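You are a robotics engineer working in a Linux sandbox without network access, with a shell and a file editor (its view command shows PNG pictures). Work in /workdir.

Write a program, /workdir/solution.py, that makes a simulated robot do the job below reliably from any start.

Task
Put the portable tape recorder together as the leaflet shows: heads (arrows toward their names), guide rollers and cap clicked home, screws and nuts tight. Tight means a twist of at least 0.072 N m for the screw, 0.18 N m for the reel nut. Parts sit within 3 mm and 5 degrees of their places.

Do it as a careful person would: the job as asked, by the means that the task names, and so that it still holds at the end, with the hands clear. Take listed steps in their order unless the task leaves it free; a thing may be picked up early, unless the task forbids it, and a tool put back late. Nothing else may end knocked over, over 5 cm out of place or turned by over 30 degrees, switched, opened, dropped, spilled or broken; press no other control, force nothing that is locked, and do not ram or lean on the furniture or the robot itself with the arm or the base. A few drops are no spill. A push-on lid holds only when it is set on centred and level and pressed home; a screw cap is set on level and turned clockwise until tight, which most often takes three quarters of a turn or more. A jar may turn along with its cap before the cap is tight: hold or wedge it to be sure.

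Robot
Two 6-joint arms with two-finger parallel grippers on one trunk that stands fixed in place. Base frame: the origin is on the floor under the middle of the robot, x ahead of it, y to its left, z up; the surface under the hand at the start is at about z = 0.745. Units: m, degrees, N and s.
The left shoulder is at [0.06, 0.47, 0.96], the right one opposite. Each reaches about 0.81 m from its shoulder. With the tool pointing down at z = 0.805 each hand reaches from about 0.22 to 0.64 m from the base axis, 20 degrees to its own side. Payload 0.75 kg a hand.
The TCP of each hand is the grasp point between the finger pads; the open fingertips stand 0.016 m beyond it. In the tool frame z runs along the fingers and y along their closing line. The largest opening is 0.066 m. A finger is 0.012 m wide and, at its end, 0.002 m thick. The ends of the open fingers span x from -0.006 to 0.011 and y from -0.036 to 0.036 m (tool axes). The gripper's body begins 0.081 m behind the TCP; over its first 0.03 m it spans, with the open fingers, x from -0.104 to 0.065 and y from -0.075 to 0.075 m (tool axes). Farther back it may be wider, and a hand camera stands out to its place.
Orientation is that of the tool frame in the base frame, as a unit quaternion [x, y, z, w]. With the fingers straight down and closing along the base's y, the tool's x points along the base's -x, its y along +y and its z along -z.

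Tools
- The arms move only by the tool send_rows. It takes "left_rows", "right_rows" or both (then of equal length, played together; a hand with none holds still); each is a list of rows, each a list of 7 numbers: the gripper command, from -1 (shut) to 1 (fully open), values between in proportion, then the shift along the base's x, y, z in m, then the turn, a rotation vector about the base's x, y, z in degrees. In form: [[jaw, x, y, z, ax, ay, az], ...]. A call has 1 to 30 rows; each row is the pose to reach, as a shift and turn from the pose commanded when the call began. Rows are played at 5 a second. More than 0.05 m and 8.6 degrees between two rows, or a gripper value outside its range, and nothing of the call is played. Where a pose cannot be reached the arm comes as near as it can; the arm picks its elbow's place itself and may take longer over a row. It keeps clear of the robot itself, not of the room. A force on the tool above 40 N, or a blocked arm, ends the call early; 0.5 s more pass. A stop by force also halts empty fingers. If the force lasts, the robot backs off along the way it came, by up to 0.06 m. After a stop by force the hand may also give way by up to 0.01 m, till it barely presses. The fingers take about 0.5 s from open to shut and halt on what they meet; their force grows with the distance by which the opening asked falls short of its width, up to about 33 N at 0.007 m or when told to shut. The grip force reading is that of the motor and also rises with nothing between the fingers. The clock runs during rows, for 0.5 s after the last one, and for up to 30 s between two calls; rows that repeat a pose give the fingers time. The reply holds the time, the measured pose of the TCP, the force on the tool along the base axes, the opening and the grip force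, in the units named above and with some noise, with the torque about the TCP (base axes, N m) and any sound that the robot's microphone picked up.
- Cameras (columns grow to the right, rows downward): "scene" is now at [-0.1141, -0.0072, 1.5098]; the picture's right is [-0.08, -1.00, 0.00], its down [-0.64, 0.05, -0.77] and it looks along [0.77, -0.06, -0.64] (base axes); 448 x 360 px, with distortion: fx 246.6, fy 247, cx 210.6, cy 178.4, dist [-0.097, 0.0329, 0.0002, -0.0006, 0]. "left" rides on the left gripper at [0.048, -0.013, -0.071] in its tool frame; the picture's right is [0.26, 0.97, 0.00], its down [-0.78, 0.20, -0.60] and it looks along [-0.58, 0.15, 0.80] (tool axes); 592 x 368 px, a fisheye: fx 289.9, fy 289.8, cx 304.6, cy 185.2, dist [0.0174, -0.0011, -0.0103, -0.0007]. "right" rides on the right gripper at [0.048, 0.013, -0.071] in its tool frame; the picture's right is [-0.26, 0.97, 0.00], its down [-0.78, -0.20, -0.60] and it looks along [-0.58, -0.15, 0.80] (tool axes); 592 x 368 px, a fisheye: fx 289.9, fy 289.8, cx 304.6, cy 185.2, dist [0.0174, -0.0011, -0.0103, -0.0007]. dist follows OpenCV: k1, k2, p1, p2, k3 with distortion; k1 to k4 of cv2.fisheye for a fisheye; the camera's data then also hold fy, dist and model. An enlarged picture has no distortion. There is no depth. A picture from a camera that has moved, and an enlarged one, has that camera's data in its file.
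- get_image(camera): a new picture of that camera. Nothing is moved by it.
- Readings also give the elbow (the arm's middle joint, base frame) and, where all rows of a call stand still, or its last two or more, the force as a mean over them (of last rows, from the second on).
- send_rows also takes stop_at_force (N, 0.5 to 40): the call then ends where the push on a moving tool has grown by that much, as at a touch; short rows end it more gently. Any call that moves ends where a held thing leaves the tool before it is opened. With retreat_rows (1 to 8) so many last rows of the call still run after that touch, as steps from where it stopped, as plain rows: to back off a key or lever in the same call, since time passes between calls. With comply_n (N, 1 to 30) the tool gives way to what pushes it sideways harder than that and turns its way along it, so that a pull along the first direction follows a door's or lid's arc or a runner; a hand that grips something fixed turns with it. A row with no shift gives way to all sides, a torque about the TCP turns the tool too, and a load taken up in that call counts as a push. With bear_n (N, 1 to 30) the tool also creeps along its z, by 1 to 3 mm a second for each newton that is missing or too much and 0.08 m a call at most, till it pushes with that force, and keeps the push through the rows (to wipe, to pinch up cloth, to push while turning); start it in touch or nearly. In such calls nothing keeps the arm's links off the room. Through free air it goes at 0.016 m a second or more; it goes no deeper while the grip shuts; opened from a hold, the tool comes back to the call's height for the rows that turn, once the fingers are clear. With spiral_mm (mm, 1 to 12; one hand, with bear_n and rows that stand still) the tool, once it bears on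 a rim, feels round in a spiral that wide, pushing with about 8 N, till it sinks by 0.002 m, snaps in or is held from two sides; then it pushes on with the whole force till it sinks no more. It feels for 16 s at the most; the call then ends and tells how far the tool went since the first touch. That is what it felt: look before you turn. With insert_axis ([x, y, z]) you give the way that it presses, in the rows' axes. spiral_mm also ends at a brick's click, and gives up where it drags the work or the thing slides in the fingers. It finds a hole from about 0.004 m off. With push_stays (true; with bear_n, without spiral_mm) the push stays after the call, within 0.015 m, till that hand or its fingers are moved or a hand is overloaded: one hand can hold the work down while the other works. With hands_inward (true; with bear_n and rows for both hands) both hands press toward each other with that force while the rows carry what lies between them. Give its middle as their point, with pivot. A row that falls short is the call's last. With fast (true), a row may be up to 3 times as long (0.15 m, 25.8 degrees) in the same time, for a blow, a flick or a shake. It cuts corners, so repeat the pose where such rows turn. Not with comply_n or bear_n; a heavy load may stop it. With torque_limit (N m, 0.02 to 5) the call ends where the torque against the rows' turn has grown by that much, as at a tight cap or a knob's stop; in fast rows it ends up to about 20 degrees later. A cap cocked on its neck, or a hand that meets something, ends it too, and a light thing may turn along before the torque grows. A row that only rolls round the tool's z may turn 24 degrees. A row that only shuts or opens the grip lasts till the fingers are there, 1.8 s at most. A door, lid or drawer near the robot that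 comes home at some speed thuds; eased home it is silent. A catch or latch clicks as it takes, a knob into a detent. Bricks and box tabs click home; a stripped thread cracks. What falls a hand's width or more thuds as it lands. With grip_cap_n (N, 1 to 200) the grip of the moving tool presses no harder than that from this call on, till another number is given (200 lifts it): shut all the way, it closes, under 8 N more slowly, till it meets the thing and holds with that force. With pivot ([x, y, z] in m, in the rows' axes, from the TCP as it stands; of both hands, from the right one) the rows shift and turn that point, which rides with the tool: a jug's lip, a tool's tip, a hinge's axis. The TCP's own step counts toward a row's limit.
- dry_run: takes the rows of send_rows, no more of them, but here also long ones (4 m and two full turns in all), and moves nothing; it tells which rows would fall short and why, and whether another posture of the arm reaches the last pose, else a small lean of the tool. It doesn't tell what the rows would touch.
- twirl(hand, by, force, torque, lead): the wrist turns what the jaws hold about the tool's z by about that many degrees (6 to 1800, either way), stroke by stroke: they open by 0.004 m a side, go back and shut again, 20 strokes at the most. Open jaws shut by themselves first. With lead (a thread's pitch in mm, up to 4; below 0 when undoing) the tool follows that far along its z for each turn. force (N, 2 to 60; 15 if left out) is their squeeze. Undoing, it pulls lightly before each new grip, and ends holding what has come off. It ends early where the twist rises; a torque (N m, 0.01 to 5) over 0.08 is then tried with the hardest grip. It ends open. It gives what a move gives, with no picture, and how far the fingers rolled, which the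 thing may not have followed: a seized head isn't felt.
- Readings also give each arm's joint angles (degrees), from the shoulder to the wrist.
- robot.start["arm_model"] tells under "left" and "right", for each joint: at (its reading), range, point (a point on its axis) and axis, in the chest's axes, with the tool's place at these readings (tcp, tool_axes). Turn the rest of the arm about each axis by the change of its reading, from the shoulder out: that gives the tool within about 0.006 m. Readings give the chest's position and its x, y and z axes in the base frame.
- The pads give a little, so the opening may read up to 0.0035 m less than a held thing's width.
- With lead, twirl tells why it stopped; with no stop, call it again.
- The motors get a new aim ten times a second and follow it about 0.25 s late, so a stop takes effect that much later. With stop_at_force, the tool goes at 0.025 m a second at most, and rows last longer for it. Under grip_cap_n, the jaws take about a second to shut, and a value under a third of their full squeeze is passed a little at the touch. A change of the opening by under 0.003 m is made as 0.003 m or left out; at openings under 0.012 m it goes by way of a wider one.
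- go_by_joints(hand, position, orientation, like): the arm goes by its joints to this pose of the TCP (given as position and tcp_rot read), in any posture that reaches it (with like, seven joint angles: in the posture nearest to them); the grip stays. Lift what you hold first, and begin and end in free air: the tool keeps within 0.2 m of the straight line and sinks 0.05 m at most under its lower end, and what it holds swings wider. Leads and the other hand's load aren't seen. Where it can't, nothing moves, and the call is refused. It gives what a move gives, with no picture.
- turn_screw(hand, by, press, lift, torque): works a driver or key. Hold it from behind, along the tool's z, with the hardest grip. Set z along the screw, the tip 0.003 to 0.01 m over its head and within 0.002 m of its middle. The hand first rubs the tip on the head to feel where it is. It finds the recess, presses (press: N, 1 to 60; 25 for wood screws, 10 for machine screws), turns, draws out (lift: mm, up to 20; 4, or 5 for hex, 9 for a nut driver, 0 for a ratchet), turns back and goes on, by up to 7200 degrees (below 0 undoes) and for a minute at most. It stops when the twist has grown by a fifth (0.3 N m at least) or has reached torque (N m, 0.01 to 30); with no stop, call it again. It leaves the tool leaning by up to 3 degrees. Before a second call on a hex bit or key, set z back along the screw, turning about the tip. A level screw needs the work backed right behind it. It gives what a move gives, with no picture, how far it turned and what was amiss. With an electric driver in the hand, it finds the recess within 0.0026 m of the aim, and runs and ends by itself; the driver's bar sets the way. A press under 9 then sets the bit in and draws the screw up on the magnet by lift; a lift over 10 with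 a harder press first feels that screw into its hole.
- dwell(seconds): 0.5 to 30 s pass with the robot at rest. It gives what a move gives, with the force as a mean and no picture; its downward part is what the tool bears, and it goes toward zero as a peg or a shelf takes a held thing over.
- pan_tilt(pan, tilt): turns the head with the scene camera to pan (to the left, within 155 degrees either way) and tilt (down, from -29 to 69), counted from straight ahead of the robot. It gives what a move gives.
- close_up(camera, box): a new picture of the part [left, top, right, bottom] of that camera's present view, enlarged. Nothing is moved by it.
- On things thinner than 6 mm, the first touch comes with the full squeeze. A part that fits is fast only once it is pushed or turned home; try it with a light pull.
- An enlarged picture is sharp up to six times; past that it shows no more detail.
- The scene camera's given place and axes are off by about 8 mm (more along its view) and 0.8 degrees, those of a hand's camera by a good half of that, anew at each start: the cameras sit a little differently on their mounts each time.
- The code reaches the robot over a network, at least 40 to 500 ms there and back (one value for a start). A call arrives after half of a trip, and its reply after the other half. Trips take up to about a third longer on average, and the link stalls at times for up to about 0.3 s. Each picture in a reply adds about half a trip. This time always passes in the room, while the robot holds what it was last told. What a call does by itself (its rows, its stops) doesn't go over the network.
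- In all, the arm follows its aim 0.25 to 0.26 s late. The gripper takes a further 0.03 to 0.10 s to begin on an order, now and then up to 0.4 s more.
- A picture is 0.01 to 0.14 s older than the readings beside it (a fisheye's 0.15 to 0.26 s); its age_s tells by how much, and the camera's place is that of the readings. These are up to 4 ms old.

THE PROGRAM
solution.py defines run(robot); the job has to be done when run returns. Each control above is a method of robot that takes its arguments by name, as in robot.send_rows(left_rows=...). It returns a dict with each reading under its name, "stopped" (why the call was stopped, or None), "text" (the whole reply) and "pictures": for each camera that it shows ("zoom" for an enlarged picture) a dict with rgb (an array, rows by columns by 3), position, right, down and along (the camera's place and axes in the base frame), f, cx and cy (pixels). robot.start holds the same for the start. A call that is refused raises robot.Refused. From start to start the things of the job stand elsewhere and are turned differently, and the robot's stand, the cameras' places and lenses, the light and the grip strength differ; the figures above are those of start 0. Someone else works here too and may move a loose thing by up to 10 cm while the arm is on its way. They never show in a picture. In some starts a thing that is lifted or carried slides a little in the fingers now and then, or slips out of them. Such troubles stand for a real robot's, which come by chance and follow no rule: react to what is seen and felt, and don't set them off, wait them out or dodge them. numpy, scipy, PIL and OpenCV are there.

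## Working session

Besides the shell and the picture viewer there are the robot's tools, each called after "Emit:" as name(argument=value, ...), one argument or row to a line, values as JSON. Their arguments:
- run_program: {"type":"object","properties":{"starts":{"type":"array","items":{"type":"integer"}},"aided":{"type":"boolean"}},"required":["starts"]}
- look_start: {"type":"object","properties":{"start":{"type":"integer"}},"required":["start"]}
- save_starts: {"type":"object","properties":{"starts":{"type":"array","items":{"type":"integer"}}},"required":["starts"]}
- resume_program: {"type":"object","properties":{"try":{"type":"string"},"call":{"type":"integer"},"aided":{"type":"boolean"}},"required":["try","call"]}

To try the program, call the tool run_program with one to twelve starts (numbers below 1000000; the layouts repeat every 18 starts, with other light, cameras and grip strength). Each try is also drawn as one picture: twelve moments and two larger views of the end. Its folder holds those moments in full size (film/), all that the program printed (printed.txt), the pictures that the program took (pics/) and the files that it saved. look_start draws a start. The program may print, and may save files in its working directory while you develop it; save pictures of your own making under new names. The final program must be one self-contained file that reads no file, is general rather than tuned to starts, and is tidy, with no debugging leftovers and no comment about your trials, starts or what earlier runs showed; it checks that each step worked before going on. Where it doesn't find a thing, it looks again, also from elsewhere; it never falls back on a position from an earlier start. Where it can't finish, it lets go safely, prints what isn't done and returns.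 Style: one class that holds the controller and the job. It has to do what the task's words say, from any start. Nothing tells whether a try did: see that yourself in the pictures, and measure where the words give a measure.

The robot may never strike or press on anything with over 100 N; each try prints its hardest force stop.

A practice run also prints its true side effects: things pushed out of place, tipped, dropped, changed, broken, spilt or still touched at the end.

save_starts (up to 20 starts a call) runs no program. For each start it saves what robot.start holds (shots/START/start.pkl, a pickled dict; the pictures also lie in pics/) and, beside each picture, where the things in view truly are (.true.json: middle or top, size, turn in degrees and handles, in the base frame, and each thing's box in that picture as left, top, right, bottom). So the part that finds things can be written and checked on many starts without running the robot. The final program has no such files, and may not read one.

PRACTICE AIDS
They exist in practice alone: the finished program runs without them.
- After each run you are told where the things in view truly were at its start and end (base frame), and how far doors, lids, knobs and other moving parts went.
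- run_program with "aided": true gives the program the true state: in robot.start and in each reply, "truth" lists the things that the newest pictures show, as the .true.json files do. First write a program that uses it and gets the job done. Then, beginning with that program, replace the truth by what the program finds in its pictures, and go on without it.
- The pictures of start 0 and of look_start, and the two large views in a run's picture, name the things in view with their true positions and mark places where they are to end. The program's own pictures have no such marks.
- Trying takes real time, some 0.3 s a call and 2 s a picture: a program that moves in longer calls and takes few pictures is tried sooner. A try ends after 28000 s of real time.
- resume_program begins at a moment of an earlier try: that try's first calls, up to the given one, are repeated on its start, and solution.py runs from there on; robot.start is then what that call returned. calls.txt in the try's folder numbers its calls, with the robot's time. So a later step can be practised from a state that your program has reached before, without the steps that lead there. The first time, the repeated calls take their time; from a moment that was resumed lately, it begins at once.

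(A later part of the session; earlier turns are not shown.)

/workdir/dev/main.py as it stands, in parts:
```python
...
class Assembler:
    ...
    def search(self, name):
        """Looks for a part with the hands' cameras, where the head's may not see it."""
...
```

Emit:
run_program(
  starts=[162,164,166,169,170,172,173,174,175,176,178,179],
)

```text
start 162: the program ran to its end; ended at 677 s after 463 calls; force stops 0; side effects: none; picture: runs/030_start162/film.png
truly, at the start (base frame, m): portable tape recorder middle [0.585, -0.114, 0.798], turned -91.0 degrees; head cover middle [0.429, -0.203, 0.762], turned -88.0 degrees; reel table middle [0.457, 0.185, 0.752], turned 179.0 degrees; empty reel middle [0.664, 0.161, 0.75], turned -63.0 degrees; reel table middle [0.496, -0.374, 0.752], turned -73.0 degrees; empty reel middle [0.632, -0.369, 0.75], turned 117.0 degrees; capstan sleeve middle [0.314, -0.44, 0.755], turned 68.0 degrees; pinch roller middle [0.343, -0.355, 0.753], turned 30.0 degrees; erase head middle [0.371, 0.275, 0.754], turned -96.0 degrees; record head middle [0.52, 0.16, 0.754], turned 148.0 degrees; playback head middle [0.435, 0.069, 0.754], turned -12.0 degrees; screw middle [0.378, 0.183, 0.748], turned 62.0 degrees; screw middle [0.407, -0.083, 0.748], turned 180.0 degrees; guide roller middle [0.405, 0.015, 0.754], turned 158.0 degrees; guide roller middle [0.427, -0.348, 0.754], turned -58.0 degrees; roller cap middle [0.391, 0.066, 0.751], turned 137.0 degrees
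truly, at the end (base frame, m): portable tape recorder middle [0.585, -0.114, 0.798], turned -91.0 degrees; head cover middle [0.429, -0.203, 0.762], turned -88.0 degrees; reel table middle [0.457, 0.185, 0.752], turned 179.0 degrees; empty reel middle [0.664, 0.161, 0.75], turned -63.0 degrees; reel table middle [0.635, -0.043, 0.822], turned -175.0 degrees; empty reel middle [0.634, -0.043, 0.834], turned 106.0 degrees; capstan sleeve middle [0.314, -0.44, 0.755], turned 68.0 degrees; pinch roller middle [0.343, -0.355, 0.753], turned 30.0 degrees; erase head middle [0.371, 0.275, 0.754], turned -96.0 degrees; record head middle [0.52, 0.16, 0.754], turned 148.0 degrees; playback head middle [0.435, 0.069, 0.754], turned -12.0 degrees; screw middle [0.378, 0.183, 0.748], turned 62.0 degrees; screw middle [0.407, -0.083, 0.748], turned 180.0 degrees; guide roller middle [0.405, 0.015, 0.754], turned 158.0 degrees; guide roller middle [0.427, -0.348, 0.754], turned -58.0 degrees; roller cap middle [0.391, 0.066, 0.751], turned 137.0 degrees

start 164: the program ran to its end; ended at 901 s after 503 calls; force stops 0; side effects: none; picture: runs/030_start164/film.png
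truly, at the start (base frame, m): portable tape recorder middle [0.514, -0.05, 0.798], turned -90.0 degrees; head cover middle [0.358, -0.173, 0.762], turned -92.0 degrees; reel table middle [0.482, 0.183, 0.752], turned 44.0 degrees; empty reel middle [0.636, 0.228, 0.75], turned -152.0 degrees; reel table middle [0.282, -0.384, 0.752], turned -173.0 degrees; empty reel middle [0.552, -0.285, 0.75], turned -4.0 degrees; capstan sleeve middle [0.61, -0.378, 0.755], turned 66.0 degrees; pinch roller middle [0.421, -0.38, 0.753], turned 92.0 degrees; erase head middle [0.279, -0.03, 0.754], turned -80.0 degrees; record head middle [0.383, 0.179, 0.754], turned 34.0 degrees; playback head middle [0.363, -0.02, 0.754], turned 38.0 degrees; screw middle [0.333, -0.06, 0.748], turned 86.0 degrees; screw middle [0.266, 0.232, 0.749], turned 41.0 degrees; guide roller middle [0.364, 0.075, 0.754], turned -112.0 degrees; guide roller middle [0.383, -0.291, 0.754], turned 160.0 degrees; roller cap middle [0.438, 0.252, 0.751], turned -80.0 degrees
truly, at the end (base frame, m): portable tape recorder middle [0.515, -0.05, 0.798], turned -90.0 degrees; head cover middle [0.461, -0.033, 0.832], turned -90.0 degrees; reel table middle [0.482, 0.183, 0.752], turned 44.0 degrees; empty reel middle [0.636, 0.228, 0.75], turned -152.0 degrees; reel table middle [0.282, -0.384, 0.752], turned -173.0 degrees; empty reel middle [0.552, -0.285, 0.75], turned -4.0 degrees; pinch roller middle [0.421, -0.38, 0.753], turned 92.0 degrees; erase head middle [0.279, -0.03, 0.754], turned -80.0 degrees; record head middle [0.383, 0.179, 0.754], turned 34.0 degrees; playback head middle [0.363, -0.02, 0.754], turned 38.0 degrees; screw middle [0.46, -0.096, 0.848], turned 171.0 degrees; screw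 middle [0.46, 0.032, 0.843], turned 125.0 degrees; guide roller middle [0.364, 0.075, 0.754], turned -112.0 degrees; guide roller middle [0.383, -0.291, 0.754], turned 160.0 degrees; roller cap middle [0.438, 0.252, 0.751], turned -80.0 degrees; reel nut middle [0.398, 0.343, 0.752], turned -12.0 degrees

start 166: the program ran to its end; ended at 902 s after 583 calls; force stops 0; side effects: none; picture: runs/030_start166/film.png
truly, at the start (base frame, m): portable tape recorder middle [0.644, -0.066, 0.798], turned 75.0 degrees; head cover middle [0.453, -0.207, 0.762], turned -88.0 degrees; reel table middle [0.562, 0.248, 0.752], turned 114.0 degrees; empty reel middle [0.717, 0.219, 0.75], turned 85.0 degrees; reel table middle [0.549, -0.4, 0.752], turned 109.0 degrees; empty reel middle [0.697, -0.355, 0.75], turned 35.0 degrees; capstan sleeve middle [0.376, -0.42, 0.755], turned 152.0 degrees; pinch roller middle [0.453, -0.323, 0.753], turned 15.0 degrees; erase head middle [0.458, 0.038, 0.754], turned 47.0 degrees; record head middle [0.351, -0.063, 0.754], turned 45.0 degrees; playback head middle [0.482, 0.223, 0.754], turned 89.0 degrees; screw middle [0.417, 0.252, 0.748], turned 167.0 degrees; screw middle [0.42, -0.411, 0.748], turned -108.0 degrees; guide roller middle [0.583, 0.325, 0.754], turned 110.0 degrees; guide roller middle [0.572, -0.308, 0.754], turned 85.0 degrees; roller cap middle [0.456, -0.098, 0.751], turned -36.0 degrees
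truly, at the end (base frame, m): portable tape recorder middle [0.529, -0.041, 0.798], turned 88.0 degrees; head cover middle [0.582, -0.06, 0.832], turned 88.0 degrees; reel table middle [0.562, 0.248, 0.752], turned 114.0 degrees; empty reel middle [0.717, 0.219, 0.75], turned 85.0 degrees; reel table middle [0.549, -0.4, 0.752], turned 109.0 degrees; empty reel middle [0.697, -0.355, 0.75], turned 35.0 degrees; capstan sleeve middle [0.376, -0.42, 0.755], turned 152.0 degrees; pinch roller middle [0.453, -0.323, 0.753], turned 15.0 degrees; erase head middle [0.454, 0.149, 0.754], turned 26.0 degrees; record head middle [0.351, -0.063, 0.754], turned 45.0 degrees; playback head middle [0.482, 0.223, 0.754], turned 89.0 degrees; screw middle [0.585, 0.003, 0.848], turned 80.0 degrees; screw middle [0.581, -0.125, 0.844], turned -98.0 degrees; guide roller middle [0.583, 0.325, 0.754], turned 110.0 degrees; guide roller middle [0.572, -0.308, 0.754], turned 85.0 degrees; roller cap middle [0.409, -0.301, 0.751], turned -56.0 degrees

start 169: the program ran to its end; ended at 516 s after 352 calls; force stops 0; side effects: none; picture: runs/030_start169/film.png
truly, at the start (base frame, m): portable tape recorder middle [0.514, -0.05, 0.798], turned -90.0 degrees; head cover middle [0.363, -0.054, 0.762], turned -87.0 degrees; reel table middle [0.38, 0.183, 0.752], turned 110.0 degrees; empty reel middle [0.624, 0.303, 0.75], turned -164.0 degrees; reel table middle [0.447, -0.308, 0.752], turned 89.0 degrees; empty reel middle [0.585, -0.317, 0.75], turned -129.0 degrees; capstan sleeve middle [0.355, -0.357, 0.755], turned -145.0 degrees; pinch roller middle [0.368, -0.224, 0.753], turned -22.0 degrees; erase head middle [0.347, -0.161, 0.754], turned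 -3.0 degrees; record head middle [0.417, 0.35, 0.754], turned 0.0 degrees; playback head middle [0.292, 0.228, 0.754], turned -155.0 degrees; screw middle [0.42, -0.255, 0.748], turned -96.0 degrees; screw middle [0.459, 0.19, 0.749], turned -34.0 degrees; guide roller middle [0.336, 0.321, 0.754], turned -125.0 degrees; guide roller middle [0.316, -0.391, 0.754], turned -166.0 degrees; roller cap middle [0.36, 0.066, 0.751], turned -105.0 degrees
truly, at the end (base frame, m): portable tape recorder middle [0.514, -0.05, 0.798], turned -90.0 degrees; head cover middle [0.46, -0.032, 0.832], turned -91.0 degrees; reel table middle [0.38, 0.183, 0.752], turned 110.0 degrees; empty reel middle [0.624, 0.303, 0.75], turned -164.0 degrees; reel table middle [0.458, -0.38, 0.752], turned 84.0 degrees; empty reel middle [0.585, -0.317, 0.75], turned -129.0 degrees; capstan sleeve middle [0.355, -0.357, 0.755], turned -145.0 degrees; pinch roller middle [0.368, -0.224, 0.753], turned -22.0 degrees; erase head middle [0.347, -0.161, 0.754], turned -3.0 degrees; record head middle [0.417, 0.35, 0.754], turned 0.0 degrees; playback head middle [0.292, 0.228, 0.754], turned -155.0 degrees; screw middle [0.454, -0.091, 0.852], turned -115.0 degrees; screw middle [0.46, 0.032, 0.848], turned 58.0 degrees; guide roller middle [0.336, 0.321, 0.754], turned -125.0 degrees; guide roller middle [0.316, -0.391, 0.754], turned -166.0 degrees; roller cap middle [0.36, 0.066, 0.751], turned -105.0 degrees
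screw: the screw is not between the fingers
screw: the screw is not where it was
screw: the screw is not where it was
screw: the screw is not where it was

start 170: the program ran to its end; ended at 901 s after 520 calls; force stops 0; side effects: rec cover is still touched; picture: runs/030_start170/film.png
truly, at the start (base frame, m): portable tape recorder middle [0.535, 0.024, 0.798], turned -90.0 degrees; head cover middle [0.374, -0.049, 0.762], turned 95.0 degrees; reel table middle [0.419, 0.364, 0.752], turned -29.0 degrees; empty reel middle [0.595, 0.319, 0.75], turned -119.0 degrees; reel table middle [0.309, -0.233, 0.752], turned 98.0 degrees; empty reel middle [0.521, -0.258, 0.75], turned -10.0 degrees; capstan sleeve middle [0.368, 0.088, 0.755], turned -91.0 degrees; pinch roller middle [0.413, -0.346, 0.753], turned 96.0 degrees; erase head middle [0.353, 0.297, 0.754], turned -145.0 degrees; record head middle [0.339, 0.246, 0.754], turned 97.0 degrees; playback head middle [0.391, 0.158, 0.754], turned 3.0 degrees; screw middle [0.296, 0.315, 0.748], turned -173.0 degrees; screw middle [0.339, -0.153, 0.749], turned 113.0 degrees; guide roller middle [0.462, 0.287, 0.754], turned -158.0 degrees; guide roller middle [0.33, -0.35, 0.754], turned 56.0 degrees; roller cap middle [0.459, 0.225, 0.751], turned 152.0 degrees
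truly, at the end (base frame, m): portable tape recorder middle [0.535, 0.024, 0.798], turned -90.0 degrees; head cover middle [0.481, 0.042, 0.832], turned -90.0 degrees; reel table middle [0.419, 0.364, 0.752], turned -29.0 degrees; empty reel middle [0.595, 0.319, 0.75], turned -119.0 degrees; reel table middle [0.309, -0.233, 0.752], turned 98.0 degrees; empty reel middle [0.521, -0.258, 0.75], turned -10.0 degrees; capstan sleeve middle [0.368, 0.088, 0.755], turned -91.0 degrees; pinch roller middle [0.413, -0.346, 0.753], turned 96.0 degrees; erase head middle [0.353, 0.297, 0.754], turned -145.0 degrees; record head middle [0.339, 0.246, 0.754], turned 97.0 degrees; playback head middle [0.391, 0.158, 0.754], turned 3.0 degrees; screw middle [0.48, 0.106, 0.843], turned 31.0 degrees; screw middle [0.48, -0.022, 0.843], turned -106.0 degrees; guide roller middle [0.462, 0.287, 0.754], turned -158.0 degrees; guide roller middle [0.33, -0.35, 0.754], turned 56.0 degrees; roller cap middle [0.459, 0.225, 0.751], turned 152.0 degrees

start 172: the program ran to its end; ended at 901 s after 507 calls; force stops 0; side effects: rec screw0 is still touched; picture: runs/030_start172/film.png
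truly, at the start (base frame, m): portable tape recorder middle [0.665, 0.1, 0.798], turned -94.0 degrees; head cover middle [0.494, 0.085, 0.762], turned -95.0 degrees; reel table middle [0.433, 0.452, 0.752], turned 173.0 degrees; empty reel middle [0.666, 0.346, 0.75], turned -172.0 degrees; reel table middle [0.406, -0.169, 0.752], turned 11.0 degrees; empty reel middle [0.602, -0.146, 0.75], turned -81.0 degrees; capstan sleeve middle [0.667, -0.24, 0.755], turned -88.0 degrees; pinch roller middle [0.469, -0.036, 0.753], turned 30.0 degrees; erase head middle [0.345, 0.035, 0.754], turned -72.0 degrees; record head middle [0.445, 0.287, 0.754], turned -139.0 degrees; playback head middle [0.346, 0.363, 0.754], turned 81.0 degrees; screw middle [0.39, 0.4, 0.749], turned 157.0 degrees; screw middle [0.5, 0.354, 0.748], turned -88.0 degrees; guide roller middle [0.451, 0.362, 0.754], turned -114.0 degrees; guide roller middle [0.483, -0.211, 0.754], turned 155.0 degrees; roller cap middle [0.644, 0.471, 0.751], turned 159.0 degrees
truly, at the end (base frame, m): portable tape recorder middle [0.531, 0.084, 0.798], turned -89.0 degrees; head cover middle [0.476, 0.101, 0.832], turned -89.0 degrees; reel table middle [0.433, 0.452, 0.752], turned 173.0 degrees; empty reel middle [0.666, 0.346, 0.75], turned -172.0 degrees; reel table middle [0.406, -0.169, 0.752], turned 11.0 degrees; empty reel middle [0.602, -0.146, 0.75], turned -81.0 degrees; pinch roller middle [0.455, -0.12, 0.753], turned 85.0 degrees; erase head middle [0.345, 0.035, 0.754], turned -72.0 degrees; record head middle [0.445, 0.287, 0.754], turned -139.0 degrees; playback head middle [0.346, 0.363, 0.754], turned 81.0 degrees; screw middle [0.476, 0.166, 0.843], turned -152.0 degrees; guide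 roller middle [0.451, 0.362, 0.754], turned -114.0 degrees; guide roller middle [0.483, -0.211, 0.754], turned 155.0 degrees; roller cap middle [0.644, 0.471, 0.751], turned 159.0 degrees; reel nut middle [0.358, 0.112, 0.752], turned 149.0 degrees; reel nut middle [0.48, -0.261, 0.752], turned -123.0 degrees

start 173: the program ran to its end; ended at 498 s after 300 calls; force stops 0; side effects: none; picture: runs/030_start173/film.png
truly, at the start (base frame, m): portable tape recorder middle [0.509, -0.003, 0.798], turned -91.0 degrees; head cover middle [0.351, 0.021, 0.762], turned 84.0 degrees; reel table middle [0.36, 0.316, 0.752], turned 108.0 degrees; empty reel middle [0.549, 0.36, 0.75], turned -158.0 degrees; reel table middle [0.467, -0.268, 0.752], turned -67.0 degrees; empty reel middle [0.605, -0.271, 0.75], turned 118.0 degrees; capstan sleeve middle [0.397, -0.339, 0.755], turned 17.0 degrees; pinch roller middle [0.351, -0.318, 0.753], turned -131.0 degrees; erase head middle [0.354, 0.149, 0.754], turned 20.0 degrees; record head middle [0.283, 0.301, 0.754], turned -11.0 degrees; playback head middle [0.565, 0.217, 0.754], turned 67.0 degrees; screw middle [0.424, 0.264, 0.749], turned -148.0 degrees; screw middle [0.43, 0.394, 0.748], turned 168.0 degrees; guide roller middle [0.507, 0.24, 0.754], turned -156.0 degrees; guide roller middle [0.39, -0.239, 0.754], turned -140.0 degrees; roller cap middle [0.487, 0.195, 0.751], turned -91.0 degrees
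truly, at the end (base frame, m): portable tape recorder middle [0.5, -0.011, 0.798], turned -95.0 degrees; head cover middle [0.447, 0.012, 0.832], turned -94.0 degrees; reel table middle [0.36, 0.316, 0.752], turned 108.0 degrees; empty reel middle [0.599, 0.318, 0.75], turned -157.0 degrees; reel table middle [0.467, -0.268, 0.752], turned -67.0 degrees; empty reel middle [0.605, -0.271, 0.75], turned 118.0 degrees; pinch roller middle [0.351, -0.318, 0.753], turned -131.0 degrees; erase head middle [0.354, 0.149, 0.754], turned 20.0 degrees; record head middle [0.283, 0.301, 0.754], turned -11.0 degrees; playback head middle [0.565, 0.217, 0.754], turned 67.0 degrees; screw middle [0.459, 0.092, 0.825], turned -81.0 degrees; screw middle [0.452, 0.075, 0.848], turned 151.0 degrees; guide roller middle [0.507, 0.24, 0.754], turned -156.0 degrees; guide roller middle [0.39, -0.239, 0.754], turned -140.0 degrees; roller cap middle [0.487, 0.195, 0.751], turned -91.0 degrees; reel nut middle [0.412, 0.204, 0.752], turned 80.0 degrees
screw: the screw is not between the fingers
screw: there is no way to bring the screw to its place
screw: stopped in row 7 (right hand): the arm was blocked; the commanded pose is now the measured one
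screw: the screw is not where it was

start 174: the program ran to its end; ended at 901 s after 559 calls; force stops 0; side effects: rec screw1 is still touched; picture: runs/030_start174/film.png
truly, at the start (base frame, m): portable tape recorder middle [0.578, -0.031, 0.798], turned -77.0 degrees; head cover middle [0.396, -0.124, 0.762], turned -83.0 degrees; reel table middle [0.428, 0.201, 0.752], turned 4.0 degrees; empty reel middle [0.724, 0.251, 0.75], turned 135.0 degrees; reel table middle [0.319, -0.313, 0.752], turned 57.0 degrees; empty reel middle [0.636, -0.323, 0.75], turned 78.0 degrees; capstan sleeve middle [0.527, -0.38, 0.755], turned -68.0 degrees; pinch roller middle [0.445, -0.293, 0.753], turned -102.0 degrees; erase head middle [0.301, 0.146, 0.754], turned -102.0 degrees; record head middle [0.398, 0.074, 0.754], turned -66.0 degrees; playback head middle [0.404, 0.353, 0.754], turned 134.0 degrees; guide roller middle [0.559, 0.255, 0.754], turned -107.0 degrees; guide roller middle [0.39, -0.327, 0.754], turned 2.0 degrees; roller cap middle [0.391, 0.007, 0.751], turned 116.0 degrees; reel nut middle [0.36, 0.221, 0.752], turned 3.0 degrees; reel nut middle [0.453, -0.378, 0.752], turned 86.0 degrees
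truly, at the end (base frame, m): portable tape recorder middle [0.578, -0.031, 0.798], turned -77.0 degrees; head cover middle [0.522, -0.026, 0.832], turned -77.0 degrees; reel table middle [0.428, 0.201, 0.752], turned 4.0 degrees; empty reel middle [0.724, 0.251, 0.75], turned 135.0 degrees; reel table middle [0.319, -0.313, 0.752], turned 57.0 degrees; empty reel middle [0.636, -0.323, 0.75], turned 78.0 degrees; capstan sleeve middle [0.527, -0.38, 0.755], turned -68.0 degrees; pinch roller middle [0.445, -0.293, 0.753], turned -102.0 degrees; erase head middle [0.301, 0.146, 0.754], turned -102.0 degrees; record head middle [0.398, 0.074, 0.754], turned -66.0 degrees; playback head middle [0.404, 0.353, 0.754], turned 134.0 degrees; screw middle [0.535, -0.088, 0.844], turned -160.0 degrees; guide roller middle [0.559, 0.255, 0.754], turned -107.0 degrees; guide roller middle [0.39, -0.327, 0.754], turned 2.0 degrees; roller cap middle [0.391, 0.007, 0.751], turned 116.0 degrees; reel nut middle [0.36, 0.221, 0.752], turned 3.0 degrees
screw: stopped in row 7 (left hand): the held thing left the tool; the commanded pose is now the measured one
screw: the screw is not between the fingers

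start 175: the program ran to its end; ended at 538 s after 326 calls; force stops 0; side effects: none; picture: runs/030_start175/film.png
truly, at the start (base frame, m): portable tape recorder middle [0.52, 0.018, 0.798], turned -93.0 degrees; head cover middle [0.36, -0.083, 0.762], turned -96.0 degrees; reel table middle [0.391, 0.345, 0.752], turned -135.0 degrees; empty reel middle [0.534, 0.311, 0.75], turned 44.0 degrees; reel table middle [0.365, -0.292, 0.752], turned 42.0 degrees; empty reel middle [0.519, -0.236, 0.75], turned 98.0 degrees; capstan sleeve middle [0.297, -0.189, 0.755], turned 177.0 degrees; pinch roller middle [0.226, -0.352, 0.753], turned -175.0 degrees; erase head middle [0.304, 0.171, 0.754], turned -168.0 degrees; record head middle [0.3, 0.012, 0.754], turned 172.0 degrees; playback head middle [0.418, 0.216, 0.754], turned 2.0 degrees; screw middle [0.363, 0.022, 0.748], turned -111.0 degrees; screw middle [0.399, -0.185, 0.748], turned -108.0 degrees; guide roller middle [0.254, 0.288, 0.754], turned -131.0 degrees; guide roller middle [0.293, -0.321, 0.754], turned 38.0 degrees; roller cap middle [0.297, 0.065, 0.751], turned -54.0 degrees
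truly, at the end (base frame, m): portable tape recorder middle [0.52, 0.018, 0.798], turned -93.0 degrees; head cover middle [0.36, -0.083, 0.762], turned -96.0 degrees; reel table middle [0.571, 0.088, 0.822], turned -69.0 degrees; empty reel middle [0.571, 0.088, 0.834], turned 138.0 degrees; reel table middle [0.365, -0.292, 0.752], turned 42.0 degrees; empty reel middle [0.519, -0.236, 0.75], turned 98.0 degrees; capstan sleeve middle [0.297, -0.189, 0.755], turned 177.0 degrees; pinch roller middle [0.226, -0.352, 0.753], turned -175.0 degrees; erase head middle [0.304, 0.171, 0.754], turned -168.0 degrees; record head middle [0.3, 0.012, 0.754], turned 172.0 degrees; playback head middle [0.418, 0.216, 0.754], turned 2.0 degrees; screw middle [0.363, 0.022, 0.748], turned -111.0 degrees; screw middle [0.399, -0.185, 0.748], turned -108.0 degrees; guide roller middle [0.254, 0.288, 0.754], turned -131.0 degrees; guide roller middle [0.293, -0.321, 0.754], turned 38.0 degrees; roller cap middle [0.297, 0.065, 0.751], turned -54.0 degrees

start 176: the program ran to its end; ended at 836 s after 389 calls; force stops 0; side effects: none; picture: runs/030_start176/film.png
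truly, at the start (base frame, m): portable tape recorder middle [0.58, 0.069, 0.798], turned -93.0 degrees; head cover middle [0.422, 0.006, 0.762], turned -88.0 degrees; reel table middle [0.35, 0.343, 0.752], turned 0.0 degrees; empty reel middle [0.645, 0.42, 0.75], turned -89.0 degrees; reel table middle [0.536, -0.231, 0.752], turned 159.0 degrees; empty reel middle [0.687, -0.254, 0.75], turned -49.0 degrees; capstan sleeve middle [0.312, -0.251, 0.755], turned 118.0 degrees; pinch roller middle [0.461, -0.266, 0.753], turned 125.0 degrees; erase head middle [0.313, 0.175, 0.759], turned 177.0 degrees; record head middle [0.503, 0.315, 0.754], turned -163.0 degrees; playback head middle [0.465, 0.402, 0.754], turned -57.0 degrees; screw middle [0.409, 0.16, 0.748], turned -162.0 degrees; screw middle [0.504, 0.399, 0.748], turned 173.0 degrees; guide roller middle [0.416, 0.116, 0.754], turned 152.0 degrees; guide roller middle [0.403, -0.199, 0.754], turned 58.0 degrees; roller cap middle [0.385, 0.264, 0.751], turned 111.0 degrees
truly, at the end (base frame, m): portable tape recorder middle [0.58, 0.069, 0.798], turned -93.0 degrees; head cover middle [0.527, 0.09, 0.832], turned -93.0 degrees; reel table middle [0.35, 0.343, 0.752], turned 0.0 degrees; empty reel middle [0.645, 0.42, 0.75], turned -89.0 degrees; reel table middle [0.536, -0.231, 0.752], turned 159.0 degrees; empty reel middle [0.687, -0.254, 0.75], turned -49.0 degrees; pinch roller middle [0.461, -0.266, 0.753], turned 125.0 degrees; erase head middle [0.528, 0.124, 0.829], turned -92.0 degrees; record head middle [0.503, 0.315, 0.754], turned -163.0 degrees; playback head middle [0.465, 0.402, 0.754], turned -57.0 degrees; screw middle [0.409, 0.16, 0.748], turned -162.0 degrees; screw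 middle [0.53, 0.154, 0.843], turned 124.0 degrees; guide roller middle [0.416, 0.116, 0.754], turned 152.0 degrees; guide roller middle [0.403, -0.199, 0.754], turned 58.0 degrees; roller cap middle [0.385, 0.264, 0.751], turned 111.0 degrees; reel nut middle [0.47, 0.261, 0.752], turned 44.0 degrees

start 178: the program ran to its end; ended at 440 s after 177 calls; force stops 0; side effects: none; picture: runs/030_start178/film.png
truly, at the start (base frame, m): portable tape recorder middle [0.51, -0.068, 0.798], turned -90.0 degrees; head cover middle [0.35, -0.161, 0.762], turned -100.0 degrees; reel table middle [0.409, 0.287, 0.752], turned -106.0 degrees; empty reel middle [0.566, 0.212, 0.75], turned -79.0 degrees; reel table middle [0.374, -0.349, 0.752], turned 84.0 degrees; empty reel middle [0.509, -0.322, 0.75], turned -91.0 degrees; capstan sleeve middle [0.44, -0.411, 0.755], turned -25.0 degrees; pinch roller middle [0.289, -0.356, 0.753], turned 156.0 degrees; erase head middle [0.456, 0.135, 0.754], turned 95.0 degrees; record head middle [0.412, 0.15, 0.754], turned 0.0 degrees; playback head middle [0.331, 0.271, 0.754], turned 175.0 degrees; screw middle [0.312, -0.281, 0.749], turned -4.0 degrees; screw middle [0.338, 0.015, 0.748], turned 132.0 degrees; guide roller middle [0.342, -0.028, 0.754], turned 99.0 degrees; guide roller middle [0.371, -0.284, 0.754], turned -109.0 degrees; roller cap middle [0.258, 0.243, 0.751], turned -174.0 degrees
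truly, at the end (base frame, m): portable tape recorder middle [0.51, -0.068, 0.798], turned -90.0 degrees; head cover middle [0.321, -0.092, 0.762], turned -93.0 degrees; reel table middle [0.409, 0.287, 0.752], turned -106.0 degrees; empty reel middle [0.566, 0.212, 0.75], turned -79.0 degrees; reel table middle [0.374, -0.349, 0.752], turned 84.0 degrees; empty reel middle [0.509, -0.322, 0.75], turned -91.0 degrees; capstan sleeve middle [0.44, -0.411, 0.755], turned -25.0 degrees; pinch roller middle [0.289, -0.356, 0.753], turned 156.0 degrees; erase head middle [0.456, 0.135, 0.754], turned 95.0 degrees; record head middle [0.412, 0.15, 0.754], turned 0.0 degrees; playback head middle [0.331, 0.271, 0.754], turned 175.0 degrees; screw middle [0.312, -0.281, 0.749], turned -4.0 degrees; screw middle [0.338, 0.015, 0.748], turned 132.0 degrees; guide roller middle [0.353, -0.028, 0.754], turned 110.0 degrees; guide roller middle [0.371, -0.284, 0.754], turned -109.0 degrees; roller cap middle [0.258, 0.243, 0.751], turned -174.0 degrees
head cover: stopped in row 12 (right hand): the held thing left the tool; the commanded pose is now the measured one
head cover: the head cover is not where it was
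head cover: the head cover is nowhere to be seen
head cover: the head cover is nowhere to be seen

start 179: the program ran to its end; ended at 527 s after 318 calls; force stops 0; side effects: none; picture: runs/030_start179/film.png
truly, at the start (base frame, m): portable tape recorder middle [0.531, -0.011, 0.798], turned -93.0 degrees; head cover middle [0.365, -0.097, 0.762], turned -88.0 degrees; reel table middle [0.414, 0.296, 0.752], turned -62.0 degrees; empty reel middle [0.621, 0.308, 0.75], turned -87.0 degrees; reel table middle [0.385, -0.295, 0.752], turned -80.0 degrees; empty reel middle [0.524, -0.269, 0.75], turned -77.0 degrees; pinch roller middle [0.358, -0.22, 0.753], turned 119.0 degrees; erase head middle [0.481, 0.221, 0.754], turned -166.0 degrees; record head middle [0.579, 0.189, 0.754], turned 58.0 degrees; playback head middle [0.289, 0.263, 0.754], turned 96.0 degrees; screw middle [0.382, 0.122, 0.749], turned -152.0 degrees; screw middle [0.364, 0.174, 0.748], turned -164.0 degrees; guide roller middle [0.372, 0.071, 0.754], turned 53.0 degrees; guide roller middle [0.632, -0.243, 0.754], turned -69.0 degrees; roller cap middle [0.244, 0.145, 0.751], turned 145.0 degrees; reel nut middle [0.403, 0.397, 0.752], turned 44.0 degrees
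truly, at the end (base frame, m): portable tape recorder middle [0.531, -0.011, 0.798], turned -93.0 degrees; head cover middle [0.365, -0.097, 0.762], turned -88.0 degrees; reel table middle [0.414, 0.296, 0.752], turned -62.0 degrees; empty reel middle [0.621, 0.308, 0.75], turned -87.0 degrees; reel table middle [0.574, -0.085, 0.822], turned 5.0 degrees; empty reel middle [0.574, -0.085, 0.834], turned -150.0 degrees; pinch roller middle [0.358, -0.22, 0.753], turned 119.0 degrees; erase head middle [0.481, 0.221, 0.754], turned -166.0 degrees; record head middle [0.579, 0.189, 0.754], turned 58.0 degrees; playback head middle [0.289, 0.263, 0.754], turned 96.0 degrees; screw middle [0.382, 0.122, 0.749], turned -152.0 degrees; screw middle [0.364, 0.174, 0.748], turned -164.0 degrees; guide roller middle [0.372, 0.071, 0.754], turned 53.0 degrees; guide roller middle [0.632, -0.243, 0.754], turned -69.0 degrees; roller cap middle [0.244, 0.145, 0.751], turned 145.0 degrees; reel nut middle [0.403, 0.397, 0.752], turned 44.0 degrees
```

```bash
cd /workdir/dev; cat > t_screws2.py <<'E'
import glob,re,sys
for f in sorted(glob.glob('/workdir/runs/%s*/log.txt'%sys.argv[1])):
    L=[l.rstrip() for l in open(f) if '##' not in l]+['0 ===== x'];on=False
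    for l in L:
        if '=====' in l:
            if on and out: print(f.split('/')[-2][9:],tag,lean,*out)
            on=bool(re.search(r'screw \d insert',l));out=[];tag=l.split()[-2];cov='';lean=''
        elif on:
            if 'TAKE' in l: lean=l.split()[3][0]+l.split()[5]
            if 'MEASURE head cover' in l: cov=','.join(re.search(r'\[(.*?)\]',l)[1].split()[:2])+' y'+l.split('yaw')[1].split()[0][:4]
            m=re.search(r'(creep|slide \d+|swing).*?\[([^\]]*)\] ([\d.]+) F \[(.*)\]',l)
            if m:
                if cov: out.append('\n    cov '+cov);cov=''
                out.append({'c':'c','s':'O' if '17' in m[1] else 'w' if 'sw' in m[1] else 's'}[m[1][0]]+'('+','.join('%.1f'%float(x) for x in m[2].split())+'|%d)'%float(m[4].split()[2]))
            m=re.search(r'MEASURE screw (\w+) ([\d.]+)',l)
            if m: out.append(m[1][0]+m[2])
            if 'SLID' in l: out.append(l.split()[-1])
            if 'MISHAP' in l: out.append('MISHAP')
E
python3 t_screws2.py 030
```

```text
164 4 l40 
    cov -0.7,0.8 y-0.5 c(-1.3,1.4,13.9|-2) c(1.7,1.7,14.7|-1) c(-0.9,-0.0,11.8|-2) c(0.4,-0.7,10.4|-1) s(-0.7,0.1,5.2|1) True 
    cov 1.6,-0.7 y1.34 c(1.3,-2.1,15.3|2) c(1.4,-2.0,15.2|6) c(2.3,-1.0,15.3|4) c(-2.8,-0.1,12.1|4) s(-0.5,1.4,10.9|4) False 
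    cov -0.7,0.7 y0.28 c(0.3,0.1,13.9|0) c(-1.4,0.3,12.4|-1) c(0.0,-0.3,12.8|1) c(-0.5,0.4,10.2|1) s(0.4,1.1,4.8|2) True w(0.9,0.7,5.7|-2) T0.56
164 5 r40 
    cov 0.3,0.6 y0.75 c(0.4,1.1,15.0|2) c(0.3,1.1,13.7|1) c(-0.7,-0.5,12.9|1) c(0.1,-0.8,9.3|-1) s(-1.0,-0.6,7.4|3) s(-0.7,0.0,6.2|5) s(-0.5,-0.0,6.0|9) True 
    cov 0.2,-0.5 y0.26 c(-0.3,0.0,14.5|2) c(-0.0,0.2,12.0|0) c(-0.0,0.2,12.0|0) c(-0.4,-0.0,11.6|2) s(-1.7,3.5,11.2|6) False 
    cov -0.5,0.5 y0.4 c(-1.0,0.6,14.2|0) c(0.4,1.0,13.6|0) c(0.7,-0.6,11.9|1) c(-0.9,-0.0,9.9|2) s(-0.9,0.2,6.9|2) s(-0.5,0.7,6.5|6) s(-0.5,0.5,6.1|8) s(-1.2,1.5,6.4|6) s(-0.7,1.3,6.0|13) s(-1.0,1.6,6.4|8) s(-1.0,1.5,5.7|17) True w(1.0,1.7,6.1|8) T0.57
166 4 r45 
    cov -0.6,-0.8 y-0.0 c(-2.0,-1.9,16.0|4) c(-0.7,-1.5,15.8|8) c(0.4,0.8,11.9|4) c(0.0,0.4,7.3|-2) s(0.3,-0.9,5.4|3) True w(0.0,-2.4,5.4|2) T0.55
166 5 l50 
    cov -0.2,0.4 y-0.6 c(-1.1,-0.3,16.2|4) c(-1.0,0.1,16.1|6) c(-0.6,0.5,16.1|8) c(-0.4,0.7,16.1|6) s(-2.2,-1.2,16.0|3) False 
    cov -0.9,0.4 y-0.3 c(-0.9,1.0,12.4|1) c(-0.6,1.0,12.0|0) c(-0.4,-1.0,13.0|1) c(-0.0,-0.9,13.1|4) s(-0.8,-2.3,12.9|5) False 
    cov -0.2,0.7 y-0.3 c(0.3,0.2,13.6|1) c(0.3,0.2,13.6|1) c(1.5,0.4,13.1|1) c(0.0,0.9,7.7|0) s(-1.5,-1.5,8.2|3) s(-0.8,-0.2,4.3|6) True w(-0.9,-0.2,3.9|4) T0.48
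169 4 l-60 
    cov 0.2,0.4 y-0.2 c(0.4,1.0,15.6|2) c(-0.2,1.2,13.0|1) c(0.4,0.6,13.7|1) c(-0.4,-0.5,9.1|1) s(0.2,-0.2,5.8|2) True 
    cov -0.4,-0.2 y0.2 c(0.2,-0.5,14.4|2) c(-0.2,-0.4,13.0|2) c(-0.2,-0.4,13.0|2) c(-0.3,-0.2,9.6|2) s(0.2,0.6,7.9|3) s(-0.2,-0.2,4.9|4) True w(-0.7,-1.1,4.6|6) T0.78
169 5 r50 
    cov 0.1,0.2 y-0.2 c(-0.1,0.1,15.9|1) c(-0.1,0.1,15.7|6) c(-0.1,0.1,15.7|6) c(-0.1,0.1,15.7|6) s(-1.2,1.3,16.0|8) False 
    cov -1.2,-0.6 y-0.1 c(-0.3,0.2,13.2|1) c(-0.4,-0.8,12.8|0) c(-0.4,-0.5,12.8|1) c(-0.3,0.6,12.3|3) s(-0.3,-0.1,4.4|0) True MISHAP F0.35
169 5  MISHAP
169 5  MISHAP
169 5  MISHAP
170 4 l40 
    cov 1.5,1.3 y0.29 c(0.6,1.4,14.1|2) c(0.6,1.4,14.1|2) c(0.6,0.0,13.2|1) c(-0.0,-0.4,9.6|2) s(1.1,0.9,5.8|1) True 
    cov 1.3,0.7 y0.76 c(0.0,0.7,13.3|2) c(0.5,0.9,12.8|1) c(-0.6,-0.6,12.2|0) c(0.2,0.2,10.4|1) s(-0.2,-0.2,7.4|2) s(0.4,0.2,5.8|4) True w(-0.5,-0.6,5.5|8) T0.63
170 5 r40 
    cov -0.2,1.1 y1.08 c(-0.1,2.5,16.2|-1) c(1.8,1.7,13.3|3) c(-0.1,-1.0,12.6|-1) c(-0.4,-0.6,6.9|0) s(-1.2,-0.6,6.0|3) s(-1.1,-0.7,5.9|9) True 
    cov -0.,-0.5 y0.13 c(0.4,-0.5,15.6|-2) c(0.6,-0.9,12.3|-1) c(-0.0,-0.4,12.0|0) c(-0.0,-0.9,11.8|-2) s(-0.5,-0.4,8.9|2) s(-0.6,-0.2,6.8|3) s(-2.5,-1.5,6.0|2) s(-2.4,-1.4,5.6|6) True w(-1.6,1.4,5.8|-1) T0.64
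172 4 l40 
    cov -0.3,1. y0.12 c(0.4,1.3,14.8|4) c(-0.3,0.8,14.9|4) c(-0.3,1.0,14.9|7) c(-0.7,0.4,14.8|7) s(0.4,2.6,13.8|1) False 
    cov 0.,0. y-0.9 c(-0.1,0.6,14.8|1) c(0.1,0.9,12.5|2) c(0.5,0.4,10.7|-1) c(0.2,-0.2,11.1|-2) s(0.0,-0.5,6.5|0) s(-0.4,0.0,4.0|3) True w(0.2,0.1,4.0|0) T0.67
172 5 l40 
    cov -1.3,1.3 y0.24 c(-0.5,1.2,14.1|-1) c(-0.5,1.2,14.1|-1) c(0.1,0.1,12.8|1) c(0.1,-0.2,10.2|1) s(0.3,-0.2,4.9|5) True w(0.1,-0.7,5.4|0) T0.62
173 4 l45 
    cov -0.9,0.3 y-0.1 c(-0.8,-1.8,13.1|-1) c(-0.8,0.1,12.4|1) c(0.1,-0.4,12.8|0) c(0.3,-0.2,10.3|0) s(-1.7,0.8,4.3|0) True MISHAP F0.19
173 4 l-40 
    cov 0.,-1.5 y-0.7 c(-0.9,-1.2,14.1|1) c(0.2,-0.6,13.0|0) c(0.1,0.9,14.7|0) c(-0.5,0.1,9.0|0) s(1.1,0.9,5.7|2) True w(1.3,0.1,5.1|-1) T0.76
173 5  MISHAP
173 5 r-50 MISHAP
173 5  MISHAP
174 4 l95 MISHAP
174 4 l-60 MISHAP
174 4 l-50 
    cov -0.5,0. y-0.1 c(-1.4,-0.2,13.6|1) c(-0.0,-0.3,13.4|0) c(-0.0,-0.3,13.4|0) c(0.2,-0.4,8.8|-1) s(0.8,0.1,6.9|3) s(0.1,0.1,4.7|3) True 
    cov -0.3,-0.4 y0.03 c(-1.5,-1.5,13.3|-2) c(-0.2,-0.2,14.4|-2) c(-0.2,-0.2,14.4|-2) c(-0.4,0.1,9.7|-2) s(0.2,-0.3,4.1|1) True w(-0.2,-0.4,4.4|-1) T0.79
174 5 r-40 
    cov -1.,0.5 y0.21 c(0.4,1.2,12.2|-1) c(-0.5,-0.4,12.3|-3) c(-0.4,-0.1,13.9|-2) c(-0.9,1.1,11.9|4) s(0.1,-1.0,6.2|1) s(0.2,-0.4,4.3|6) True 
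    cov -0.6,0.4 y0.05 c(-0.3,0.6,14.1|0) c(-0.3,0.6,14.1|0) c(0.8,-0.5,12.1|0) c(-0.6,-0.6,8.9|2) s(-0.6,2.3,7.4|4) s(-0.9,2.3,6.9|2) s(-0.1,1.5,4.2|4) True w(1.2,1.7,4.4|5) T0.76
176 4 l-40 
    cov -0.7,-0.3 y-0.0 c(-0.7,-0.0,15.3|3) c(-0.0,1.5,15.3|3) c(-0.8,0.1,12.1|1) c(-1.5,-0.4,7.1|-2) s(-1.1,0.4,7.0|7) s(-1.0,0.3,7.0|11) s(-1.0,0.4,7.0|8) s(-1.0,0.3,7.0|14) s(-0.9,0.6,6.8|8) s(-0.9,0.4,6.9|17) s(-0.8,0.5,6.8|7) True w(-1.0,0.5,6.3|6) T0.57
```

```bash
cd /workdir/dev; cat > t_tq.py <<'E'
import glob,re,sys
for f in sorted(glob.glob('/workdir/runs/%s*/log.txt'%sys.argv[1])):
    L=[l.rstrip() for l in open(f) if '##' not in l]+['0 ===== x y z'];W=[]
    for l in L:
        if '=====' in l:
            if W: print(f.split('/')[-2][9:],tag,st,lim,*W)
            W=[];tag=' '.join(l.split()[2:-1])
        if 'STROKE' in l: p=l.split();st=p[2][0]+p[3]+'t'+p[-1][:2]
        m=re.search(r'wind (\S+)',l)
        if m: w=float(m[1])
        m=re.search(r'TQ (\S+) turned (\S+) of (\S+) went (\S+) gap (\S+) h (\S+) *(.*)',l)
        if m:
            lim=m[1];W.append(('%d'%(w*100) if not m[7] else '[%s@%s:%d%s]'%(m[2],m[4][:3],w*100,'' if 'torque' in m[7] else '?'))+'L'*(float(m[5])<5))
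E
python3 t_tq.py 030; grep -h "TQ.*stopped" ../runs/030*/log.txt | sed 's/.*stopped/stopped/; s/[0-9.]\+/N/g' | sort | uniq -c
```

```text
162 reel nut 15 r-60t49 0.19 10 10 8 10 11 7 11 5 14 10 11 13 8 8 6 8 7 7 7 7 11 9 6 14 9 5 11 10 12 16 14 6 8 10 19 [30@5.8:2] [1@5.9:-19] [2@5.9:1] [1@5.9:-7]
164 screw 4 l-120t29 0.07 12 6 13 7 4 7 7 9 8 9 7 12 11 11 9 8 5 13 11 16 8 6
166 screw 4 r-110t34 0.07 15 7 7 9 14 5 9 7 10 9 7 11 11
170 screw 4 l-240t0. 0.07 5 8 10 13 9 10 10 10 11 [20@4.8:0] 15 [10@5.3:-6]
170 screw 5 r-110t35 0.07 7 7 6 6 10 8 6 9 5 5 7 9 9 3 11 3 4 8 11 6 11 [3@5.1:-3] [111@5.1:-2?]L
172 screw 4 l-240t4. 0.07 9 7 8 12 6 10 9 7 21 [1@4.8:1]
174 screw 4 l-110t35 0.07 9 10 11 10 9 10 9 5 9 7 9 10 7 6 11 12 9 9 14 8 7 8 6 [38@5.6:-1] [2@5.7:2] [2@5.7:-6]
174 screw 5 r-110t34 0.07 9 11 8 10 10 11 10 7 4 5 11 9 7 7 4
175 reel nut 15 l-90t34 0.24 9 9 10 10 11 10 6 9 7 11 8 7 11 10 13 13 8 11 10 9 11 10 9 [56@5.7:8] [3@5.9:-19] [2@5.9:-5] [3@5.9:-3]
176 screw 4 l-140t19 0.07 7 8 7 8 8 10 9 12 9 7 3 5 7 8 11 [24@4.6:1] [31@4.7:2] [38@4.7:2]
179 reel nut 16 r-100t39 0.24 11 8 14 15 9 12 9 13 11 11 9 12 6 5 11 7 6 8 14 6 17 8 [42@6.1:-5] [1@6.2:3] [16@6.2:20] [20@6.2:-2]
      1 stopped in row N (left hand): the torque grew by the amount asked; the commanded pose is now the me
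     12 stopped in row N (left hand): the torque grew by the amount asked; the commanded pose is now the mea
      1 stopped in row N (right hand): the held thing left the tool; the commanded pose is now the measured
      9 stopped in row N (right hand): the torque grew by the amount asked; the commanded pose is now the me
```

```bash
cd /workdir/runs; for s in 164 174; do grep -v '##' 030_start$s/log.txt | awk '/screw 4 finish/{f=1} /screw 5 finish/{f=0} f' | grep -E "wind|MEASURE" | cut -c1-150 | sed 's/truth.*//' | tail -22; echo; done
```

```text
   693     wind 0.074 0.018 lag [ 0.4 -0.1 -1.4 -0.1  0.9  0.4] gap 7.8 h 1.7 F [-7.  4.  2.]
   705     wind 0.074 0.017 lag [ 0.4 -0.2 -1.4  0.   0.5  0.2] gap 7.8 h 1.43 F [-9.  6.  2.]
   719     wind 0.091 0.061 lag [ 0.4 -0.2 -1.1 -0.2  0.1  0.6] gap 8.1 h 1.16 F [-9.  7.  4.]
   724   MEASURE screw True 0.61 [0.1 0.1 1.2] yaw 0.09 tilt 1.25 
   734     wind 0.081 -0.008 lag [ 0.53 -0.45 -0.77 -0.25  0.41  0.7 ] gap 7.8 h 0.93 F [-6.  3. -0.]
   746     wind 0.090 0.031 lag [ 0.5 -0.1 -1.4  0.   0.6  0.1] gap 7.8 h 0.67 F [-7.  3.  2.]
   755     wind 0.077 0.017 lag [ 0.5 -0.1 -1.3 -0.3  0.2  0.4] gap 8.1 h 0.4 F [-10.   6.   3.]
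   768     wind 0.124 0.035 lag [ 0.4 -0.2 -1.2 -0.2  0.5  0.3] gap 7.8 h 0.13 F [-7.  4.  2.]
   773   MEASURE screw True 0.58 [ 0.1  0.  -0. ] yaw 0.42 tilt 1.05 
   783     wind 0.115 0.045 lag [ 0.4 -0.3 -1.  -0.1 -0.   0.5] gap 7.8 h -0.02 F [-7.  5.  2.]
   792     wind 0.119 0.080 lag [ 0.49 -0.47 -0.74 -0.3   0.23  0.53] gap 7.8 h -0.02 F [-8.  4.  2.]
   804     wind 0.096 0.026 lag [ 0.4 -0.1 -1.3 -0.2  0.4  0.6] gap 7.8 h -0.02 F [-6.  3.  1.]
   815     wind 0.083 -0.004 lag [ 0.34 -0.22 -0.8  -0.27  0.    0.73] gap 7.3 h -0.02 F [-7.  6.  4.]
   819   MEASURE screw True 0.75 [ 0.1  0.  -0.9] yaw 0.52 tilt 1.03 
   826     wind 0.058 -0.003 lag [ 0.4 -0.1 -1.4 -0.4  0.4  0.6] gap 7.5 h -0.91 F [-7.  5.  3.]
   836     wind 0.133 0.059 lag [ 0.3  0.1 -1.5  0.3  0.7  0. ] gap 7.5 h -0.91 F [-6.  4.  2.]
   849     wind 0.119 0.064 lag [ 0.28 -0.51 -0.79 -0.26 -0.14  0.73] gap 7.5 h -0.91 F [-8.  7.  3.]
   861     wind 0.165 0.129 lag [ 0.3 -0.2 -1.2  0.   0.2  0.3] gap 7.5 h -0.91 F [-8.  6.  2.]
   866   MEASURE screw True 0.72 [ 0.1 -0.  -1.3] yaw 0.15 tilt 1.56 
   877     wind 0.083 0.016 lag [ 0.2 -0.3 -1.2 -0.1  0.3  0.2] gap 7.3 h -1.32 F [-8.  6.  3.]
   891     wind 0.063 -0.014 lag [ 0.2 -0.1 -1.5 -0.   0.7  0. ] gap 7.3 h -1.32 F [-7.  4.  3.]
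   895   MEASURE screw True 0.67 [ 0.1 -0.1  0.3] yaw -0.28 tilt 0.9 

   600     wind 0.075 0.012 lag [ 0.4 -0.1 -1.4 -0.2  0.7  0.5] gap 7.7 h 1.43 F [-6.  3.  2.]
   609     wind 0.096 0.066 lag [ 0.49 -0.31 -0.74 -0.21  0.15  0.31] gap 7.7 h 1.18 F [-6.  2.  2.]
   618     wind 0.107 0.041 lag [ 0.5 -0.1 -1.3 -0.4  0.5  0.4] gap 7.7 h 0.94 F [-5.  3.  3.]
   622   MEASURE screw True 0.57 [0.1 0.1 1.3] yaw -0.06 tilt 0.96 
   629     wind 0.076 -0.010 lag [ 0.4 -0.1 -1.3 -0.2  0.6  0.5] gap 7.7 h 1.06 F [-5.  3.  1.]
   638     wind 0.066 -0.016 lag [ 0.5 -0.2 -1.1 -0.1  0.4  0.5] gap 7.7 h 0.82 F [-5.  2.  2.]
   646     wind 0.112 0.023 lag [ 0.46 -0.26 -0.91 -0.17  0.25  0.54] gap 7.7 h 0.57 F [-6.  4.  3.]
   655     wind 0.124 0.026 lag [ 0.5 -0.1 -1.3 -0.1  0.6  0.1] gap 7.7 h 0.33 F [-5.  1.  1.]
   659   MEASURE screw True 0.59 [0.  0.  0.1] yaw 0.09 tilt 0.71 
   666     wind 0.095 0.002 lag [ 0.36 -0.37 -0.79 -0.2   0.31  0.45] gap 8.0 h 0.0 F [-5.  3.  2.]
   676     wind 0.095 0.053 lag [ 0.4 -0.1 -1.5  0.   0.7  0.3] gap 8.0 h 0.0 F [-5.  3.  2.]
   687     wind 0.140 0.064 lag [ 0.32 -0.43 -0.78 -0.06  0.27  0.42] gap 7.7 h 0.0 F [-5.  3.  2.]
   696     wind 0.087 0.009 lag [ 0.4 -0.2 -1.3 -0.   0.7  0.3] gap 7.7 h 0.0 F [-4.  2.  2.]
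   700   MEASURE screw True 0.86 [ 0.1 -0.  -0.5] yaw -0.21 tilt 1.58 
   705     wind 0.076 0.008 lag [ 0.4  -0.23 -0.99 -0.24  0.32  0.49] gap 7.7 h -0.47 F [-5.  3.  2.]
   715     wind 0.086 -0.001 lag [ 0.3 -0.2 -1.  -0.5  0.2  0.6] gap 7.3 h -0.47 F [-7.  4.  2.]
   726     wind 0.069 0.021 lag [ 0.2 -0.2 -1.3 -0.   0.4  0.1] gap 7.3 h -0.47 F [-8.  5.  4.]
   734     wind -0.017 -0.031 lag [ 0.  -1.2 -1.   0.2 -0.1  0. ] gap 7.3 h -0.47 F [-1.  2. -4.]
   737   MEASURE screw True 0.77 [ 0.1 -0.  -1.2] yaw 0.07 tilt 0.7 
   741     wind 0.025 -0.090 lag [ 0.  -1.4 -0.6  0.3 -0.5 -0.2] gap 7.7 h -1.23 F [ 1. -1. -1.]
   746     wind -0.063 -0.036 lag [ 0.  -1.4 -0.3  0.3 -0.7 -0.2] gap 7.7 h -1.23 F [-3.  5. -1.]
   749   MEASURE screw True 0.83 [ 0.1  0.  -1.3] yaw 0.26 tilt 0.38 
```

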